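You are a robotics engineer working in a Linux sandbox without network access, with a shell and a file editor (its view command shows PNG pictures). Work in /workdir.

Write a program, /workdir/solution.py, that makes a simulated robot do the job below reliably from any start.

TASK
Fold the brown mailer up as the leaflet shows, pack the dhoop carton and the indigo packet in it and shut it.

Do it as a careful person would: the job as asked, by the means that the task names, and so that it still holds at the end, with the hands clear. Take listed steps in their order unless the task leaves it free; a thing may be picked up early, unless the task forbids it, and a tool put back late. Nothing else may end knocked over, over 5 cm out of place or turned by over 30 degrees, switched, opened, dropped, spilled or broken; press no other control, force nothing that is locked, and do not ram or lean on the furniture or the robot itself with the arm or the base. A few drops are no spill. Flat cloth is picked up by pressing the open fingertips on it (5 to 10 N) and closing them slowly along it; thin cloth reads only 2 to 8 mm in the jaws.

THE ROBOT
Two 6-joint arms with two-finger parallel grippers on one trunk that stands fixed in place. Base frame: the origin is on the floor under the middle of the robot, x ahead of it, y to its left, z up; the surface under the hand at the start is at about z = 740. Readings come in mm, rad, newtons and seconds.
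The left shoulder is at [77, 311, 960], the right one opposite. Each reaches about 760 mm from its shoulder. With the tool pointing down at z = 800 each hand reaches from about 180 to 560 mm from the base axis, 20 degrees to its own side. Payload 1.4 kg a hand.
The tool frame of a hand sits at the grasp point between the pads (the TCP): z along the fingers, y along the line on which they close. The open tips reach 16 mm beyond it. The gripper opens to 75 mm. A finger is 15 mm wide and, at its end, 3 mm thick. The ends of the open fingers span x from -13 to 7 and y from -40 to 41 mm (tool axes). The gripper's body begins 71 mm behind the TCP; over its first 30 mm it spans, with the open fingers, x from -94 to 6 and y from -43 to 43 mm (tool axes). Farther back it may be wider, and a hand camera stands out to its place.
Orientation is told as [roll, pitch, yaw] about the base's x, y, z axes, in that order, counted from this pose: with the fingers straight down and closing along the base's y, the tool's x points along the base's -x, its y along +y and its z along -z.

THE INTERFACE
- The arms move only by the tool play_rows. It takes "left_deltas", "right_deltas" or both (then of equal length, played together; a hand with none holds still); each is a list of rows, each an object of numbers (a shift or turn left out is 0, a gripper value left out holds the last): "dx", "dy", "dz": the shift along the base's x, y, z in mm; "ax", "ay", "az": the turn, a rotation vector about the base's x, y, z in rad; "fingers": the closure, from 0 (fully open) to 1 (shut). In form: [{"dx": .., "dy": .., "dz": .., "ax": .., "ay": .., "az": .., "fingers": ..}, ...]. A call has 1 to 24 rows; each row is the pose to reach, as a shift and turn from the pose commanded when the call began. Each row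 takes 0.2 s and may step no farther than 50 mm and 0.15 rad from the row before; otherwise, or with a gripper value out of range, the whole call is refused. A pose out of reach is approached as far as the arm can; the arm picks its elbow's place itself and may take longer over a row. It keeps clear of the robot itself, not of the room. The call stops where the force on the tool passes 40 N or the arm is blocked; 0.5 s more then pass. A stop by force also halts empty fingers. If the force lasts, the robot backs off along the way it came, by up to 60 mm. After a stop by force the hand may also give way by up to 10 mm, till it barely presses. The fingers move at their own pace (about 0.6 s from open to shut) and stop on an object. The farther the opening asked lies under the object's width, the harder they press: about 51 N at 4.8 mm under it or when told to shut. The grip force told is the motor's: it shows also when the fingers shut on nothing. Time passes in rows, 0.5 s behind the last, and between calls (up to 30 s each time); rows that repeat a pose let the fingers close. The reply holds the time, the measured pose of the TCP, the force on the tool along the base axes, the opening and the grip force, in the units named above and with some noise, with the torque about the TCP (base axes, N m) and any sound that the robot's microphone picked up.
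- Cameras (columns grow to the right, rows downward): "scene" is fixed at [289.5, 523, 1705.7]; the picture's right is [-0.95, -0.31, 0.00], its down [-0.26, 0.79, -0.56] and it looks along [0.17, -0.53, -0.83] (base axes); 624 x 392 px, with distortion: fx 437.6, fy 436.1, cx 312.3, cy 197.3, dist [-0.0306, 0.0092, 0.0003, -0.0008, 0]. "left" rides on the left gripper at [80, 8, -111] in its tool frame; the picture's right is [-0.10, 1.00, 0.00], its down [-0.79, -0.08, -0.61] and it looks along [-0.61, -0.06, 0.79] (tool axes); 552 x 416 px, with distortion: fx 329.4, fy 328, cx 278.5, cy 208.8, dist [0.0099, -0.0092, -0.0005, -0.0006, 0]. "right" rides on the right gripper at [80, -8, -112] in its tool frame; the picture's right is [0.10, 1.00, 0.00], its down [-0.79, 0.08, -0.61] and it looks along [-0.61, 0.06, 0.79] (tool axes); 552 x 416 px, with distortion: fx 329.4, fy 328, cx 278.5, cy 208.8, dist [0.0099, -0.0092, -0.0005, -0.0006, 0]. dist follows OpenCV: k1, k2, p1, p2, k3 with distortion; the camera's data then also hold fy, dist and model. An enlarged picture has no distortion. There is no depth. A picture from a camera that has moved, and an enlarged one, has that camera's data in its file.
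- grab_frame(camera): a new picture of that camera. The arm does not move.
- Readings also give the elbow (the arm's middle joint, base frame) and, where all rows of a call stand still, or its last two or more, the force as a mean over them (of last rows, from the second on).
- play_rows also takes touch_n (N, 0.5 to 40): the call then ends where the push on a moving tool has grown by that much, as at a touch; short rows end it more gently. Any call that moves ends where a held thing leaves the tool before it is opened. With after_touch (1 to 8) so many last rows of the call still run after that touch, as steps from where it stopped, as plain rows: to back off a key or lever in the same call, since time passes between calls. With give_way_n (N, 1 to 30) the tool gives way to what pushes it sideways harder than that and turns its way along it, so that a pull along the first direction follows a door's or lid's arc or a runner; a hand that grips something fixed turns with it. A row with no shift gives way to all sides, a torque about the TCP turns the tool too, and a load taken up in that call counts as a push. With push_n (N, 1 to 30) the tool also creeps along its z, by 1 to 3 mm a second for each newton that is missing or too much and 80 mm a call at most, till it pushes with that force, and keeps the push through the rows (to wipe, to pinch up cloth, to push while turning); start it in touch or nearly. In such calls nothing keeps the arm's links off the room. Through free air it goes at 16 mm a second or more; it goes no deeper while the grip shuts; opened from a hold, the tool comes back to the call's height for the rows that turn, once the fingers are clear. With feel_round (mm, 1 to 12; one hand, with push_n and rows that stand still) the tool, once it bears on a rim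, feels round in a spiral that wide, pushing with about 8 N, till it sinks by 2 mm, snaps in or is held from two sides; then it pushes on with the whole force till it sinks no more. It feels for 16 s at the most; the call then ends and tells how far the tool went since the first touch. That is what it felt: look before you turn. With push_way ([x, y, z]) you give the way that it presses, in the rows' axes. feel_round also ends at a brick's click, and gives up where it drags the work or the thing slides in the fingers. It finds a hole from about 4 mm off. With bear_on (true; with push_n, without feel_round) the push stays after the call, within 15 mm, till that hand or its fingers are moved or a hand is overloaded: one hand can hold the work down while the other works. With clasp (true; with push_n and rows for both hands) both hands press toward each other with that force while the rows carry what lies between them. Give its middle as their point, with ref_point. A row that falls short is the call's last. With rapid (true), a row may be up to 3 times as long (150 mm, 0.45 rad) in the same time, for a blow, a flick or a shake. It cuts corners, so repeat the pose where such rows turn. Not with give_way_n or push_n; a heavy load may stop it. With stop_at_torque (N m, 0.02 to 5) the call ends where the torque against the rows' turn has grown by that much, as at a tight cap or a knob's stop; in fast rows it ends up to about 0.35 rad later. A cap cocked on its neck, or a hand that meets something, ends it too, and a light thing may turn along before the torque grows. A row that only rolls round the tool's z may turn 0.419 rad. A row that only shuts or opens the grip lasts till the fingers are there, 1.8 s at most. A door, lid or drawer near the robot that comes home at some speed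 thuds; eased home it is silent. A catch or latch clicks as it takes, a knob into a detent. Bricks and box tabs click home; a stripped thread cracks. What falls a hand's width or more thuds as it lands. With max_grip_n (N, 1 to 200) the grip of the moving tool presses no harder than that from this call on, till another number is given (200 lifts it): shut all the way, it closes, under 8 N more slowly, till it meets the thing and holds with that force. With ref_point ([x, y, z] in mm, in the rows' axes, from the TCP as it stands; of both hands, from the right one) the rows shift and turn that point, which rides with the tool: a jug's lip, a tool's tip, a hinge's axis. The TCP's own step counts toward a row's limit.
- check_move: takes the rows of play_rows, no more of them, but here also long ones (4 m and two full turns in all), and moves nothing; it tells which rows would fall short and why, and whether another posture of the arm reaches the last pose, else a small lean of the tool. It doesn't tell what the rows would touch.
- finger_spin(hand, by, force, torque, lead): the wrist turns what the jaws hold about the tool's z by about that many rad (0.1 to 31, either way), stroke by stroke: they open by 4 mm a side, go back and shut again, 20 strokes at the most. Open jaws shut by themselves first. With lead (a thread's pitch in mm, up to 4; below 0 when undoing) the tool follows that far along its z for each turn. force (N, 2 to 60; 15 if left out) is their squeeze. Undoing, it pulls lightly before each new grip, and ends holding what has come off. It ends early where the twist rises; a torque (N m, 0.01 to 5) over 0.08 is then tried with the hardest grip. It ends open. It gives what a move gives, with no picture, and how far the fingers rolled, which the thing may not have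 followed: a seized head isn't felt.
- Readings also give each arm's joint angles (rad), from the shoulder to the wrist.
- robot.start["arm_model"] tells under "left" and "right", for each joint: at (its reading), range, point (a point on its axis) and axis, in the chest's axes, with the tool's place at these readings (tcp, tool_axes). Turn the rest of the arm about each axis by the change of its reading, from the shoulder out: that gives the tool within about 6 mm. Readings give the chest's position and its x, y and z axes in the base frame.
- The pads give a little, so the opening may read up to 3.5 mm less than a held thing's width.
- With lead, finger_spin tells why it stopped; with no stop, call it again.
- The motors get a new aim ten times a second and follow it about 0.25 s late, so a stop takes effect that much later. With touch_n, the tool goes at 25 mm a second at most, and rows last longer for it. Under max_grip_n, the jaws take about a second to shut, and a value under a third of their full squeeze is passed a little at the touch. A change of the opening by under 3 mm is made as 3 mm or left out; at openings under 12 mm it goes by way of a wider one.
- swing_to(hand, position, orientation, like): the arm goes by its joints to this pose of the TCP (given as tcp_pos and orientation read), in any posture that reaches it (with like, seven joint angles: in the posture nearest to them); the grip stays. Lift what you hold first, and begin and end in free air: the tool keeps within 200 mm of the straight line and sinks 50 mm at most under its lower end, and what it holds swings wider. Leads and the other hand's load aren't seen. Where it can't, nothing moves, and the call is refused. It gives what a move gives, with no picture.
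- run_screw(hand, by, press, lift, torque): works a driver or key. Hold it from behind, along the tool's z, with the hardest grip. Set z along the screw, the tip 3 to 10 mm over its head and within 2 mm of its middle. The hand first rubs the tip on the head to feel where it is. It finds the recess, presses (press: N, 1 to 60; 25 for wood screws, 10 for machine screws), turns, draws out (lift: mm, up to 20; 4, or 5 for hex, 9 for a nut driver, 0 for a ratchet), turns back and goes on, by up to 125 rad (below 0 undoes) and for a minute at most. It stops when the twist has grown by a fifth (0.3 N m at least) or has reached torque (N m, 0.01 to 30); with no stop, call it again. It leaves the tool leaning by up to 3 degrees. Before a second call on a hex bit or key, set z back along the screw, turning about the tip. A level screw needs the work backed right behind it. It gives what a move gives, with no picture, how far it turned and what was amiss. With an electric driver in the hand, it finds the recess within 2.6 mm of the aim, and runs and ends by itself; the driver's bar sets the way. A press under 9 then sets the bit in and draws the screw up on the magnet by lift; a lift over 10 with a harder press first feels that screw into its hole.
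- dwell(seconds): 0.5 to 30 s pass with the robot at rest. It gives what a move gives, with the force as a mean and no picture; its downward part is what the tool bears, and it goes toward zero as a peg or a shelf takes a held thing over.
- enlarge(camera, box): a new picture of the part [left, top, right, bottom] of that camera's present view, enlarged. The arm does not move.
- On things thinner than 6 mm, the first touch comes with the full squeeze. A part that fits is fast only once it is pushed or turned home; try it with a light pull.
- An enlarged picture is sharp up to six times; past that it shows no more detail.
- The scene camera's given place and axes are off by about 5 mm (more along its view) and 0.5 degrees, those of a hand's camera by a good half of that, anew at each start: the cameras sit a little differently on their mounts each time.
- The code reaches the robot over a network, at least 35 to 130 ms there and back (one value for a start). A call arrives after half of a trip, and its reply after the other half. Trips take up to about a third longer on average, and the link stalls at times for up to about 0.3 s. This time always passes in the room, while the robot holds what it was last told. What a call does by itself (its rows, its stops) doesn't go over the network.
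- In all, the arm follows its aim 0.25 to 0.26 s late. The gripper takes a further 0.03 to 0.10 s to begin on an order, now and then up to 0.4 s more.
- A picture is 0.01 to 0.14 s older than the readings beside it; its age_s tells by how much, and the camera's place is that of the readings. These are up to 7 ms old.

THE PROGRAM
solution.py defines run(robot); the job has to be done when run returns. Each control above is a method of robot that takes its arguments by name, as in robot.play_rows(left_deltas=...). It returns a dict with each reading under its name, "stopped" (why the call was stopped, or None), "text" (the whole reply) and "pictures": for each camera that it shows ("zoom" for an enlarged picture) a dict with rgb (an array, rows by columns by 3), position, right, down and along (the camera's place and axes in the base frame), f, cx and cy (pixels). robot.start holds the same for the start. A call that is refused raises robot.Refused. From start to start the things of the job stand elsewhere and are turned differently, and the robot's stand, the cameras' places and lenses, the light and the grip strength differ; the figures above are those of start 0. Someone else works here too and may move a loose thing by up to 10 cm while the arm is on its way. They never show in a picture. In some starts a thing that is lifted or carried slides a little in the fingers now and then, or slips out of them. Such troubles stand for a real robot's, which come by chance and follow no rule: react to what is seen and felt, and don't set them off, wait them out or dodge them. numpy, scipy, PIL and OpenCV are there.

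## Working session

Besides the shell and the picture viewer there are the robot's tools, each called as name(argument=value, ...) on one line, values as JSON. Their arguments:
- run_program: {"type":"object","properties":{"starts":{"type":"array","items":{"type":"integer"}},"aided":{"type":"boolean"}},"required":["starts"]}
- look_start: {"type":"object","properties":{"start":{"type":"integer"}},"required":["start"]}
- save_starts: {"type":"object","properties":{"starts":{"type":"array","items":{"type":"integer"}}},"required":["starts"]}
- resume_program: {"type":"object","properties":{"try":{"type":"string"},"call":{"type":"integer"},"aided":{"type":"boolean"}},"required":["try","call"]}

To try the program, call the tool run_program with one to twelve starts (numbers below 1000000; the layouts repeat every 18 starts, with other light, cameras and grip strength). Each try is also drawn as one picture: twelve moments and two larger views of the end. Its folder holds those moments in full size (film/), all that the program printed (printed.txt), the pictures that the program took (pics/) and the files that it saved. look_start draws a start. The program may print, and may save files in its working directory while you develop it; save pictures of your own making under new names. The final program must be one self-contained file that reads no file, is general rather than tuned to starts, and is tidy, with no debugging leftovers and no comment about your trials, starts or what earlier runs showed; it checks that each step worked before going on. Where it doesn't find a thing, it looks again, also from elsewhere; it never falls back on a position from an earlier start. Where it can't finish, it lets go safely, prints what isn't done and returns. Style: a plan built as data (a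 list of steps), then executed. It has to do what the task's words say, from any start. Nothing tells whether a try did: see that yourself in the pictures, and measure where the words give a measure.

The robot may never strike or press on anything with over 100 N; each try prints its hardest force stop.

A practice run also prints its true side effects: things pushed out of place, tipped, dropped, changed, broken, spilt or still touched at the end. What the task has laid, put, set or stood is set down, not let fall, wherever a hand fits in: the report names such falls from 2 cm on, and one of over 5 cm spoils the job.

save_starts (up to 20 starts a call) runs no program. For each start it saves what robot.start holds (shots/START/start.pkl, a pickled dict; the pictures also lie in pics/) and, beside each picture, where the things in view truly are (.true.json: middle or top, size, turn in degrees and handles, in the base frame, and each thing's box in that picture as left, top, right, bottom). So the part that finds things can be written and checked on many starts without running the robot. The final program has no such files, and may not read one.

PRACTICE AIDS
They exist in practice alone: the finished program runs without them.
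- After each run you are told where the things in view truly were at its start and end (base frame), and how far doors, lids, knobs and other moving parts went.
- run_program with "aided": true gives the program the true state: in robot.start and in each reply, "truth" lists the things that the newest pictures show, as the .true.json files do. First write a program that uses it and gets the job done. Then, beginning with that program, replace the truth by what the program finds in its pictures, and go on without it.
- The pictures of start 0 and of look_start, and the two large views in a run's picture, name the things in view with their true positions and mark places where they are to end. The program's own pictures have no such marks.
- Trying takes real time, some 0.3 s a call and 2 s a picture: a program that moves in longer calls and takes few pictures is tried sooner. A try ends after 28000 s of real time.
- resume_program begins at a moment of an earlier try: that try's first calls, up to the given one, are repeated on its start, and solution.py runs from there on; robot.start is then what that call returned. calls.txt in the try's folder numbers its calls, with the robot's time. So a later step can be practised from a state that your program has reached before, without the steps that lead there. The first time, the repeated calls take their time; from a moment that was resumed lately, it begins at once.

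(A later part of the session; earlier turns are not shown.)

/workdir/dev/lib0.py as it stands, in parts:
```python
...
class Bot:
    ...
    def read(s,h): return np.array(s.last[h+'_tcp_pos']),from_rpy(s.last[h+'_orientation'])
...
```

```bash
cd /workdir && ls && wc -l src/*.py
```

```text
b
dev
ev
lg
mk
pics
rep
runs
short
shots
sm
sm2
solution.py
src
start0
  185 src/a_geometry.py
  322 src/b_arms.py
  269 src/c_vision.py
   68 src/d_calibration.py
   85 src/e_items.py
  144 src/f_job.py
   62 src/g_survey.py
  179 src/h_walls.py
  184 src/i_sides.py
  200 src/j_pack.py
  196 src/k_lid.py
   93 src/z_plan.py
 1987 total
```

```bash
cd /workdir && cat src/z_plan.py src/f_job.py
```

```text
# ---------------------------------------------------------------------------------------------------
# The plan
# ---------------------------------------------------------------------------------------------------

ATTEMPTS = 3


@dataclass
class Step:
    name: str
    act: Callable
    done: Callable


def folded(crease, least):
    return lambda job: job.box[crease] > least


def latched(side):
    return lambda job: side in job.latched


def found(item):
    return lambda job: item in job.items


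def packed(item):
    return lambda job: item in job.packed


PLAN = [
    Step('find the blank', calibrate, lambda job: job.room is not None),
    *(Step(f'see that the {item.name} is out of the way', partial(set_aside, item=item), found(item))
      for item in (DHOOP, INDIGO)),
    Step('raise the side flaps', raise_side_flaps, side_flaps_raised),
    Step('bring the blank to the work place', bring_to_place, lambda job: lies_at(job.box, placed(job, 340), 30)),
    Step('crease the back wall', crease_back_wall, folded('back', 20)),
    Step('fold up the front wall', fold_front_wall, folded('front', 72)),
    Step('fold up the back wall', fold_back_wall, folded('back', 72)),
    *(Step(f'fold in the {side} {wall} ear', partial(fold_ear, side=side, wall=wall), folded(f'{side}_{wall}_ear', 76))
      for side in SIDES for wall in ('back', 'front')),
    *(Step(f'fold the {side} side wall', partial(fold_side, side=side), latched(side)) for side in SIDES),
    Step('bring the mailer to the middle', bring_to_middle, in_the_middle),
    *(Step(f'pack the {item.name}', partial(pack, item=item), packed(item)) for item in (DHOOP, INDIGO)),
    Step('fold the wings', fold_wings, folded('right_wing', 90)),
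    Step('shut the lid', shut_lid, folded('lid', 85)),
]


def let_go(job):
    """Sets down what is carried, takes the push off both hands, opens them, and draws them back and up."""
    hands = job.hands
    job.holds.clear()
    with suppress(*job.mishaps):
        put_back(job)
    for side in SIDES:
        with suppress(*job.mishaps):
            hands.release(side, min(WIDEST, max(hands.opening(side) + 8, 24)))
    for side in 2 * list(SIDES):
        here = hands.here(side)
        if here.point[2] < TABLE + 165:
            with suppress(*job.mishaps):
                hands.move({side: [here.backed(70), here.backed(70).shifted(100 * Z)]}, step=20)


def take_stock(job):
    let_go(job)
    if job.room is not None:
        job.look_over(job.box.but(pitch=0), x=25, y=25, yaw=10, **dict.fromkeys(CREASES, 20))


def carry_out(job, step):
    for job.attempt in range(ATTEMPTS):
        try:
            if job.attempt:
                take_stock(job)
            if not step.done(job):
                step.act(job)
            if step.done(job):
                return True
            print(f'{step.name}: it did not work')
        except job.mishaps as trouble:
            print(f'{step.name}: {trouble}')
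    return False


def run(robot):
    job = Job(robot)
    for index, step in enumerate(PLAN):
        if not carry_out(job, step):
            let_go(job)
            print('Not done:', '; '.join(each.name for each in PLAN[index:]))
            break
# ---------------------------------------------------------------------------------------------------
# What the steps share
# ---------------------------------------------------------------------------------------------------

CAMERA_DOUBT = (1, 1, 1, 0.004, 0.004, 0.004)
AJAR = 36          # the opening with which a panel is met and left
FLAP_REST, FLAP_HELD = 34, 66


def over(box, point, turn, opening=None, force=(0, 0, 0), contact=(0, 0, 0)):
    """An aim that is given in the mailer's level frame."""
    axes = box.ground[:3, :3]
    return Aim(apply(box.ground, point), axes @ turn, opening, axes @ force, contact)


def by_faces(box, panel, spot, along, across, opening=0, down=0):
    """The aim that has a panel between the pads. The spot and the directions are those on the flat blank."""
    return Aim(box.point(panel, *spot), box.axes(panel) @ pointing((*along, 0), (*across, 0)), opening, -down * Z)


def by_side_flap(box, side, angle, opening=0, down=0, tilt=5):
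    """The aim that has a side's inner wall between the pads, folded by `angle` from the outer wall."""
    sign = SIDES[side]
    return by_faces(box.but(side, top=0, inner=angle), f'{side}_inner', (0, sign * (INNER_V + 42)),
                    (sin(tilt), -sign * cos(tilt)), (-1, 0), opening, down)


def way_to_flap(box, side, tilt):
    """Five aims: steep open jaws come in along a side flap, then shut as they lift it."""
    angle, flap = box[f'{side}_top'] + box[f'{side}_inner'], f'{side}_inner'
    meeting = replace(by_side_flap(box, side, 58, AJAR + 2, tilt=tilt),
                      point=by_side_flap(box, side, max(36, angle + 3)).point)
    outside = meeting.point + 50 * SIDES[side] * box.axes(flap)[:, 1]
    return [replace(meeting, point=outside + 25 * box.axes('floor')[:, 2]), replace(meeting, point=outside), meeting,
            by_side_flap(box, side, 58, tilt=tilt), by_side_flap(box, side, FLAP_HELD, down=2, tilt=tilt)]


class Eyes:
    """Turns the hand cameras' pictures into views."""

    def __init__(self, robot, hands):
        self.robot, self.hands = robot, hands
        self.told = {side: np.linalg.inv(arm.tool) @ camera_pose(robot.start['pictures'][side])
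                     for side, arm in hands.arms.items()}
        self.mounts = dict(self.told)

    def view(self, side):
        picture = self.robot.grab_frame(camera=side)['pictures'][side]
        arm = self.hands.arms[side]
        posture = arm.posture_read(camera_pose(picture) @ np.linalg.inv(self.told[side]), self.hands.joints(side))
        view = View(picture, arm.forward(posture) @ self.mounts[side],
                    self.hands.parts(side)[:-3] + self.hands.parts(OTHER[side]))
        view.joints = posture - arm.offsets
        return view


class Job:
    """What is known about the things, and the acts that several steps use."""

    def __init__(self, robot):
        self.hands = Hands(robot)
        self.eyes = Eyes(robot, self.hands)
        self.mishaps = Trouble, robot.Refused
        self.box = Shape.flat(x=400)
        self.room = None     # the least and the greatest x of the blank as found: so much of the table is free
        self.lane = None     # the y at which the mailer is folded
        self.holds = {}      # for each hand that holds the mailer, its pose in the frame of the floor
        self.latched = set()
        self.items = {}      # where each item was seen last
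        self.load = None     # the item that is being carried, with the hand and the grasp
        self.packed = []
        self.attempt = 0     # how often the present step has been tried before

    def look(self, expected=None, sides=SIDES, others=(), **doubts):
        """Fits the mailer to new pictures from where the hands are. `others` are further shapes that it may have."""
        expected = expected or self.box
        views = [self.eyes.view(side) for side in sides]
        doubts = dict(x=10, y=10, yaw=4) | {name: 8 for name in CREASES if expected[name]} | doubts
        fits = [self.fit(views, shape, shape, doubts) for shape in (expected, *others)]
        if all(fit.quality < 0.6 for fit in fits):
            doubts |= dict(x=100, y=100, yaw=30)
            fits.append(self.fit(views, scan_table(views, expected, 120), expected, doubts))
        fit = max(fits, key=lambda each: each.quality)
        if fit.quality < 0.4:
            raise Trouble('the mailer is not to be made out')
        self.box = fit.shape
        return fit

    @staticmethod
    def fit(views, start, expected, doubts):
        shape, _ = search_shape(views, start, expected, doubts, (16, 8, 4, 2))
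        return fit_edges([copy(view) for view in views], shape, expected, doubts, CAMERA_DOUBT)

    def look_over(self, expected=None, **options):
        """Takes the free hands up to where they see all of the mailer, and looks."""
        self.box = expected or self.box
        middle = apply(self.box.ground, (10, 0, 30))
        self.hands.travel({side: lookout(side, middle) for side in SIDES if side not in self.holds})
        return self.look(**options)

    def held(self, box, side, down=0):
        """The aim of a holding hand that has the mailer's floor where `box` has it."""
        tool = box.frame('floor') @ self.holds[side]
        return Aim(tool[:3, 3], tool[:3, :3], 0, -down * Z)

    def note_hold(self, side):
        self.holds[side] = np.linalg.inv(self.box.frame('floor')) @ self.hands.tool(side)

    def hold_flaps(self, sides, tilt=None):
        """Grips side flaps by their faces, which holds the whole mailer."""
        box, ways = self.box, {}
        for side in [side for side in sides if side not in self.holds]:
            tilts = [tilt] if tilt else (5, -10, 20, -20, 30, -30, 40)
            way = partial(way_to_flap, box, side)
            ways[side] = way(self.hands.arms[side].easiest(tilts, way))
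        if not ways:
            return
        self.hands.travel({side: way[0] for side, way in ways.items()})
        self.hands.move({side: way[1:3] for side, way in ways.items()}, step=25)
        self.hands.move({side: way[3:] for side, way in ways.items()}, step=8, rest=3)
        self.hands.check_grip(ways)
        for side, way in ways.items():
            self.holds[side] = np.linalg.inv(box.frame('floor')) @ way[-1].pose
            self.box = self.box.but(side, top=0, inner=FLAP_HELD)

    def let_flaps_go(self, sides):
        ways = {}
        for side in [side for side in sides if side in self.holds]:
            tilt = np.degrees(np.arcsin(self.holds.pop(side)[0, 2]))
            self.box = self.box.but(side, inner=FLAP_REST)
            ways[side] = way_to_flap(self.box, side, tilt)[::-1]
        if ways:
            self.hands.move({side: way[2:3] for side, way in ways.items()}, step=8)
            self.hands.move({side: way[3:] for side, way in ways.items()}, step=25, rest=0)

    def carry(self, shapes, down=0, step=40):
        """Takes the mailer through the given places with the hands that hold it."""
        openings = {side: self.hands.opening(side) for side in self.holds}
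        self.hands.move({side: [self.held(box, side, down) for box in shapes] for side in self.holds}, step)
        for side, opening in openings.items():
            self.hands.check_grip([side], opening / 2, opening + 3)
        self.box = shapes[-1]
```

```bash
cd /workdir && cat b && cat rep && ./b spy=1 && python3 -c "import ast;ast.parse(open('solution.py').read())" && nproc
```

```text
#!/usr/bin/env python3
"""./b [final] [runs/0xx:step words[@call]] [key=value ...] [+dev/x.py]  builds solution.py"""
import sys,glob,pickle,os,zlib,base64
os.chdir('/workdir'); src=''.join(open(f).read() for f in sorted(glob.glob('src/[a-z]_*.py'))).rstrip()+'\n'; opt={}; state=replay=None; extra=''
for a in sys.argv[1:]:
    if a[0]=='+': extra+=open(a[1:]).read()
    elif '=' in a: k,v=a.split('=',1); opt[k]=int(v) if v.isdigit() else v
    elif ':' in a:
        a,_,at=a.partition('@'); d,n=a.split(':'); d=glob.glob(d+'*')[0]; state=[m for k,m in pickle.load(open(d+'/state.pkl','rb')).items() if n in k][0]; call=state['calls']
        if at:
            ev=[]; f=open(d+'/events.pkl','rb')
            while f.peek(1): ev.append(pickle.load(f))
            ev=[e for e in ev if call<e[0]<=int(at)]; call=ev[-1][0]; replay=base64.b64encode(zlib.compress(pickle.dumps(ev))).decode()
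        print('resume',d,call,state['name'])
if 'final' not in sys.argv: src+=f'OPT={opt!r}\nSTATE={state!r}\nREPLAY={replay!r}\n'+open('dev/wrap.py').read()+extra
open('solution.py','w').write(src)
#!/usr/bin/env python3
"""./rep [NNN] : one compact report per start"""
import sys,glob,re,os
os.chdir('/workdir'); n=sys.argv[1] if len(sys.argv)>1 else sorted(os.listdir('runs'))[-1][:3]
for d in sorted(glob.glob(f'runs/{n}*')):
    if not os.path.exists(d+'/log.txt'): continue
    L=open(d+'/log.txt').read().split('\n'); out=[]; call=''
    for l in L:
        if m:=re.search(r'(?:call|look|>>|item|inside) (\d+)',l): call=m[1]
        if l.startswith(('!!','CRASH')): out.append(f'   @{call} '+l[:170])
        elif 'thud' in l or 'truth used' in l: out.append('   '+l.strip()[:120])
    st=[l for l in L if l.startswith('==')]; lk=[l for l in L if l.startswith(' look')]
    print(d[5:],st[-1][3:] if st else '',L[-2][:20]); print('\n'.join(out[:8]),end='\n'*bool(out))
    if lk: print('   last',re.sub(r' [lr](fe|be|o)=(8[7-9]|9[01])\b','',lk[-1])[6:200])
2
```

```bash
cd /workdir && cat src/h_walls.py src/i_sides.py
```

```text
# ---------------------------------------------------------------------------------------------------
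# Steps: the front and back walls and their ears
# ---------------------------------------------------------------------------------------------------

SETTING_TIME = 13    # seconds for which a crease is held


def placed(job, x, **changes):
    """The mailer square to the robot and as near to `x` as the free part of the table allows."""
    box = job.box.but(x=0, y=job.lane, yaw=0, z=0, roll=0, pitch=0).but(**changes)
    nearest = job.room[0] + 35 + FLOOR_U * np.interp(box['pitch'], (0, 25), (1, -1))
    return box.but(x=max(nearest, min(x, job.room[1] + 15 - box.outline()[:, 0].max())))


def way_between(box, place):
    return [box.but(**{name: box[name] + (place[name] - box[name]) * share for name in ('x', 'y', 'yaw')})
            for share in np.linspace(0, 1, 5)]


def lies_at(box, place, within):
    return np.hypot(box['x'] - place['x'], box['y'] - place['y']) < within and abs(box['yaw']) < within / 3


def keep_at(job, place, within=21):
    """Takes the mailer to a place, if it has strayed from there, with the hands that hold it."""
    if not lies_at(job.box, place, within):
        job.carry(way_between(job.box, place)[1:], down=1, step=12)
        job.look_over()


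def raise_side_flaps(job):
    """Squeezes the blank between two fingertips, so that its side flaps rise and can be gripped.
    The lowest corner of each fingertip leads, since it has only the card's edge to bear on."""
    hands, root, top = job.hands, 161, 80
    length, first_lean = END_V - root, (5, 10, 0)[job.attempt % 3]

    def tip(side, ahead, out, height, lean=first_lean, inward=0, down=0):
        sign, leading = SIDES[side], np.sign(ahead)
        return over(job.box, (0, sign * out, height), hand_turn(side, lean, ahead, 12 * leading), WIDEST,
                    (0, -sign * inward, -down), (5 * leading, 38 * sign, TIP))

    def tips(path):
        return {side: [tip(side, aheads[side], *each) for each in path] for side in SIDES}

    def on_arc(angle, force=9):
        slant, lean = angle - min(angle / 2, 20), min(first_lean + angle / 2, 15 + angle / 5)
        return root + length * cos(angle), length * sin(angle), lean, force * cos(slant), force * sin(slant)

    job.look_over()
    hover, beside, away = (END_V + 14, 80), (END_V + 14, 8), (END_V + 15, 110, 20)
    aheads = {side: hands.arms[side].easiest((10, -10, 20, -20), lambda ahead: [
        tip(side, ahead, *each) for each in (beside, on_arc(top), away)]) for side in SIDES}
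    hands.travel({side: tip(side, aheads[side], *hover) for side in SIDES})
    job.look()
    hands.move(tips([hover, beside]), rest=0)
    hands.move(tips([(out, 0, first_lean, inward, 4) for out, inward in ((END_V + 12, 0), (END_V, 2), (END_V, 8))]), step=8)
    hands.move(tips([on_arc(angle) for angle in np.linspace(0, top, 8)[1:]]), step=16)
    hands.move(tips([on_arc(top, 0), (END_V + 15, 70, 25), away]), step=20)
    job.look_over(job.box.but(left_inner=25, right_inner=25), left_inner=15, right_inner=15)


def side_flaps_raised(job, least=9):
    return all(job.box[f'{side}_top'] + job.box[f'{side}_inner'] > least for side in SIDES)


def bring_to_place(job):
    if job.attempt and not side_flaps_raised(job, 20):
        raise_side_flaps(job)
    job.hold_flaps(SIDES)
    job.carry(way_between(job.box, placed(job, 340))[1:], step=15)
    job.let_flaps_go(SIDES)
    job.look_over()


def crease_back_wall(job):
    """Tips the floor up about the back crease, while the table keeps the back wall and the lid down."""
    job.hold_flaps(SIDES, tilt=15)
    job.carry([placed(job, 340 - 1.6 * angle, pitch=angle, back=angle) for angle in np.linspace(0, 68, 8)], down=3)
    job.hands.wait(10)
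    job.carry([placed(job, x, pitch=angle, back=angle) for x, angle in ((275, 56), (345, 45))], down=1.5)


def fold_front_wall(job):
    """The right hand offers the front wall to the left, which folds it till its ears meet the side walls."""
    hands = job.hands

    def by_wall(box, opening=0, down=0):
        return by_faces(box, 'front', (-FLOOR_U - 54, 36), (cos(36), -sin(36)), Y[:2], opening, down)

    def tipped(front):
        pitch = max(0, 45 * (1 - front / 88))
        return placed(job, 345, front=front, pitch=pitch, back=max(pitch, 30))

    job.hold_flaps(['right'], tilt=15)
    job.carry([tipped(job.box['front'])], down=1)
    job.let_flaps_go(['left'])
    hands.move({'left': [by_wall(job.box, 52).backed(70), by_wall(job.box, 52)]})
    hands.pinch(['left'])
    shapes = [tipped(front) for front in np.linspace(job.box['front'], 88, 5)]
    hands.move({'left': [by_wall(box, down=2.5) for box in shapes], 'right': [job.held(box, 'right', 2) for box in shapes]})
    box = job.box = shapes[-1]
    hands.move({'left': [by_wall(box.but(front=front), down=2.5) for front in (105, 125, 141)]})
    hands.wait(SETTING_TIME)
    hands.move({'left': [by_wall(box.but(front=front), down=1) for front in (120, 100, 84)]}, rest=0)
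    hands.set_jaws(['left'], AJAR)
    hands.move({'left': [by_wall(box.but(front=84), AJAR).backed(70)]})
    job.look_over(box.but(front=82))


def fold_back_wall(job):
    """The left hand folds the back wall by the lid, which it also bends back out of the way."""
    hands = job.hands

    def by_wing(box, opening=0, back=0):
        aim = by_faces(box, 'left_wing', (180, 104 + back), (-cos(62), -sin(62)), (-1, 0), opening)
        if opening:     # open jaws come in steeper than the lid stands, to keep the wrist off the table
            aim.turn = about(box.ground[:3, 1], min(0, box['back'] + box['lid'] - box['pitch'] - 77)) @ aim.turn
        return aim

    def shaped(back, lid, pitch=0):
        """`lid` counts from the table."""
        return placed(job, 385, back=back, lid=lid - back + pitch, pitch=pitch)

    def pressing(back, lid, down):
        box = shaped(back, lid)
        return by_wing(box).pushing(-down * Z, box.point('back', LID_U, 70, 0))

    job.hold_flaps(['right'], tilt=15)
    back, tip = job.box['back'], min(0, job.box['back'] + job.box['lid'] - 68)
    job.carry([placed(job, 385)], step=12)
    hands.travel({'left': over(job.box, (0, 220, 220), hand_turn('left', 30, 0, -40), 71, contact=(0, 0, TIP))})
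    job.carry([placed(job, 385, pitch=pitch) for pitch in (tip / 2, tip)], down=1, step=20)
    hands.move({'left': [by_wing(job.box, 71, back=62), by_wing(job.box, 71)]})
    hands.move({'left': [by_wing(job.box)]})
    hands.check_grip(['left'])
    shapes = [shaped(back + (max(back, 76) - back) * share, 68 + 16 * share, tip * (1 - share))
              for share in np.linspace(0, 1, 4)]
    hands.move({'left': [replace(by_wing(box), force=-0.5 * Z) for box in shapes],
                'right': [job.held(box, 'right', 1) for box in shapes]})
    job.box = shapes[-1]
    job.let_flaps_go(['right'])
    hands.move({'left': [replace(by_wing(shaped(back, lid)), force=-down * Z)
                         for back, lid, down in ((90, 99, 1.5), (105, 113, 2.5), (120, 123, 3))]})
    hands.move({'left': [pressing(*each) for each in ((132, 130, 5), (141, 132, 9), (141, 120, 14), (141, 105, 15),
                                                      (141, 88, 15), (141, 70, 15))]}, step=15)
    hands.wait(SETTING_TIME)
    hands.move({'left': [pressing(*each) for each in ((141, 85, 8), (120, 75, 3), (100, 70, 1), (90, 70, 0))]})
    clear = by_wing(shaped(90, 70), WIDEST, back=70)
    hands.move({'left': [by_wing(shaped(90, 70), WIDEST)] * 2 + [clear, clear.shifted(vec(-50, 25, 70))]}, step=20)
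    job.look_over(job.box.but(back=80, lid=-36, left_back_ear=-8, right_back_ear=-8))


def fold_ear(job, side, wall):
    """Swings an ear in by its faces, while the other hand holds the mailer."""
    hands, sign, ear = job.hands, SIDES[side], f'{side}_{wall}_ear'
    spot, along, across = {'back': ((FLOOR_U + 47, 126 * sign), (-cos(35), -sin(35) * sign), (0, sign)),
                           'front': ((-FLOOR_U - 48, 126 * sign), (1, 0), (0, -sign))}[wall]

    def by_ear(angle, opening=0, upright=88):
        return by_faces(job.box.but(**{ear: angle, wall: upright}), ear, spot, along, across, opening)

    if OTHER[side] not in job.holds:
        job.hold_flaps([OTHER[side]])
        job.let_flaps_go([side])
        job.look_over()
    keep_at(job, placed(job, 385))
    first, resting = max(job.box[ear], 0 if wall == 'back' else 12), job.box[wall] + 3
    hands.travel({side: by_ear(first, 30, resting).backed(75)})
    hands.move({side: [by_ear(first, 30, resting)]})
    hands.move({side: [by_ear(first)]})
    hands.check_grip([side])
    hands.move({side: [by_ear(angle) for angle in np.linspace(first, 146, 8)]})
    hands.wait(SETTING_TIME)
    hands.move({side: [by_ear(115), by_ear(88, upright=resting)]}, rest=0)
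    hands.set_jaws([side], 30)
    hands.move({side: [by_ear(88, 30, resting).backed(70)]})
    job.look_over(job.box.but(**{ear: 86}))


# ---------------------------------------------------------------------------------------------------
# Steps: the side walls
# ---------------------------------------------------------------------------------------------------

LOOSE = 13    # the opening that keeps a double wall together but leaves the ears in it free
UPRIGHT = 87.4


def at_ears(box, side, u, height, opening=None, down=0):
    """The aim that has a side's two ears between the fingers, which slant across the gap between them."""
    return over(box, (u, 91.5 * SIDES[side], height), hand_turn(side, 0, 27), opening, -down * Z, (0, 0, TIP))


def draw_ears_down(job, side, u, stroke):
    """Pinches a side's two ears lightly and draws them down till the fingertips stand on the floor."""
    hands, box = job.hands, job.box
    hands.travel({side: at_ears(box, side, 0, 110, 22)}, rest=0)
    hands.move({side: [at_ears(box, side, u, 70), at_ears(box, side, u, 18)]}, step=20, rest=0)
    hands.move({side: [at_ears(box, side, u, 5, 14, down=4)]}, step=5, rest=2)
    floor = apply(hands.tool(side), TIP * Z)[2] - TABLE
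    start = at_ears(box, side, u, floor + stroke)
    hands.move({side: [start.shifted(5 * Z), start]}, step=5, rest=2)
    hands.insist(side, start, within=1)
    hands.pinch_lightly(side)
    hands.move({side: [at_ears(box, side, u + 2, floor, down=9)]}, step=4, rest=3)
    job.note_hold(side)


def hold_walls_upright(job, side):
    """Leaning out, the front and back walls lift their ears into the way of a side wall's top;
    leaning in, they jam its inner wall. So one hand keeps them just short of upright, by two of their ears.
    The slanting fingers have the back ear by their tips; the nearer they are, the more they take the front ear."""
    hands, u, extra = job.hands, 7.5, 0
    if not lies_at(job.box, placed(job, 385), 24):
        job.hold_flaps([side])
        keep_at(job, placed(job, 385))
    job.let_flaps_go(SIDES)
    for leeway in (2.3, 2.5, 2.8, 3.2, 3.6):
        job.look_over()
        resting = job.box
        draw_ears_down(job, side, u, np.clip(1.05 * (UPRIGHT - resting['back']) + extra, 3, 17))
        job.look(resting.but(front=UPRIGHT, back=UPRIGHT), front=5, back=5)
        front, back = job.box['front'] - UPRIGHT, job.box['back'] - UPRIGHT
        if max(abs(front), abs(back)) < leeway:
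            return hands.pinch([side])
        u += np.clip((front - back) / 2, -2, 2)
        if job.box['back'] > resting['back'] + 3:
            extra -= np.clip((front + 3 * back) / 4, -3, 3)
        lift_off(job, side)
    raise Trouble('the front and back walls do not stand upright')


def astride(box, side, u, height, ahead, opening, down=0):
    """The aim that has a side's double wall between the fingers."""
    return over(box, (u, EAR_V * SIDES[side], height), hand_turn(side, 0, ahead), opening, -down * Z, (0, 0, TIP))


def hold_wall(job, side):
    aim = astride(job.box, side, 10, 36, 30, AJAR)
    job.hands.travel({side: astride(job.box, side, 0, 110, 30, AJAR)})
    job.hands.move({side: [aim]}, step=25)
    job.hands.pinch([side], 6, 12, grip=30)
    job.note_hold(side)


def lift_off(job, side):
    """Lets go of what a hand holds from above."""
    job.holds.pop(side, None)
    job.hands.release(side, 24)
    here = job.hands.here(side)
    job.hands.move({side: [here.shifted(rise * Z) for rise in (6, 100)]}, step=25)


def raise_outer_wall(job, side):
    """Pulls the outer wall up by the inner one, so that it keeps standing far enough to be pushed."""
    hands, sign = job.hands, SIDES[side]

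    def by_flap(outer, inner, lift=0, inward=0, opening=0):
        """`inner` counts from the table; the forces act along the outer wall's normal and toward its crease."""
        force = (0, -sign * (lift * sin(outer) + inward * cos(outer)), lift * cos(outer) - inward * sin(outer))
        aim = by_side_flap(job.box.but(side, outer=outer), side, inner - outer, opening)
        return replace(aim, force=job.box.ground[:3, :3] @ force)

    job.hold_flaps([side])
    hands.move({side: [by_flap(*each) for each in ((4, 65, 0, 2), (10, 78, 0, 4), (25, 88, 1, 4), (45, 95, 1, 3),
                                                   (68, 100, 1.5, 2), (90, 105, 1.7, 4))]}, step=15)
    hands.wait(5)
    hands.move({side: [by_flap(70, 92, 0.7), by_flap(46, 78)]}, rest=0)
    del job.holds[side]
    hands.set_jaws([side], 52)
    hands.move({side: [by_flap(46, 78, opening=52).backed(55)]})
    job.look_over(job.box.but(side, outer=39, inner=34))


def roll_inner_wall(job, side):
    """One finger stands the outer wall up, breaks the top crease over the ears and rolls the inner wall in.
    It ends with the double wall pinched."""
    hands, sign, box = job.hands, SIDES[side], job.box

    def finger_on_inner(outer, top, inner, reach, lean, opening, force=0, slant=0, gap=0):
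        """The tip of the inner finger on the inner wall, `reach` from its crease, pushing `slant` off downward."""
        point = box.but(side, outer=outer, top=top, inner=inner).point(f'{side}_inner', -8, sign * (INNER_V + reach), -gap)
        aim = over(box, Z, hand_turn(side, lean, 12), opening, force * vec(0, -sign * sin(slant), -cos(slant)),
                   (0, -sign * (opening / 2 + 1), TIP))
        return replace(aim, point=point)

    def play(path, step):
        hands.move({side: [finger_on_inner(*each) for each in path]}, step)

    hands.travel({side: over(box, (-8, 220 * sign, 140), hand_turn(side, 30, 12), 52, contact=(0, 0, TIP))})
    hands.move({side: [over(box, (-8, 220 * sign, 55), hand_turn(side, 35, 12), 52, contact=(0, 0, TIP)),
                       finger_on_inner(40, 0, 32, 12, 35, 52, gap=22), finger_on_inner(42, 0, 32, 10, 35, 52, gap=3)]},
               step=25, rest=0)
    play([(60, 0, 29, 10, 35, 52, 0.7, 90), (75, 0, 29, 10, 35, 52, 1, 80), (88, 0, 30, 10, 35, 52, 1.5, 70)], 12)
    for top, inner, force, slant in ((12, 60, 8, 35), (20, 60, 12, 30), (40, 55, 13, 25), (65, 50, 12, 18), (85, 45, 12, 12)):
        play([(90, top, inner, 10, 35, 52, force, slant)], 6)
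    play([(90, 60, 40, 10, 35, 52, 3, 35), (90, 55, 35, 20, 35, 52, 2, 40), (90, 55, 40, 30, 35, 50, 2, 30)], 6)
    for each in ((65, 55, 34, 28, 40), (80, 60, 38, 20, 32), (88, 70, 42, 12, 24), (90, 83, 44, 5, 17)):
        play([(90, *each, 2)], 6)
    for _ in range(4):      # the tabs graze the floor, and only a low, hard pinch gets them by
        hands.move({side: [astride(box, side, -8, 12, 12, hands.opening(side) + 4)]}, step=6)
        hands.set_jaws([side], 0, rest=4)
        if hands.opening(side) < 12:
            break
    hands.check_grip([side], 6, 12)
    job.look(box.but(side, outer=90, top=65, inner=115))
    job.note_hold(side)


def press_tabs_home(job, side):
    """Pinched lightly, the double wall has its tabs over their slots, and the palm presses them in."""
    hands, box = job.hands, job.box

    def press(*path):
        top = apply(box.ground, (-27, EAR_V * SIDES[side], 68))
        hands.move({side: [astride(box, side, 33, height, 45, None).pushing(-down * Z, top) for height, down in path]},
                   step=8, rest=2)

    hands.set_jaws([side], 0, grip=5, rest=4)
    press((30, 0))
    press((23, 3), (20, 8), (17, 14))
    press((14, 21))
    if hands.clicks < 2:
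        hands.set_jaws([side], LOOSE, rest=3)
        press((12, 27))
    press((24, 0))


def seat_wall(job, side):
    """The palm, leaning in, presses a latched inner wall down to the floor."""
    def palm(gap, down=0):
        return over(job.box, (-12, 88 * SIDES[side], 68 + gap), hand_turn(side, -8, 45), 44, -down * Z, PALM)

    job.hands.travel({side: palm(70), OTHER[side]: stand_by(OTHER[side])})
    job.hands.move({side: [palm(12)]}, step=20, rest=0)
    job.hands.move({side: [palm(0, 3), palm(-2, 12), palm(-4, 21)]}, step=8, rest=3)
    job.hands.move({side: [palm(5), palm(70)]}, step=15)


def fold_side(job, side):
    hands, other = job.hands, OTHER[side]
    if other in job.latched:
        hold_wall(job, other)
        keep_at(job, placed(job, 385), 30)
    else:
        hold_walls_upright(job, other)
    raise_outer_wall(job, side)
    hands.clicks = 0
    roll_inner_wall(job, side)
    for _ in range(3):
        if hands.clicks < 2:
            press_tabs_home(job, side)
        if hands.clicks < 2:
            hands.set_jaws([side], 0)
    if hands.clicks < 2:
        raise Trouble('the tabs did not click home')
    job.latched.add(side)
    for hand in (other, side):
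        lift_off(job, hand)
    job.look_over(job.box.but(side, top=87, inner=93))
    seat_wall(job, side)
    job.look_over()
```

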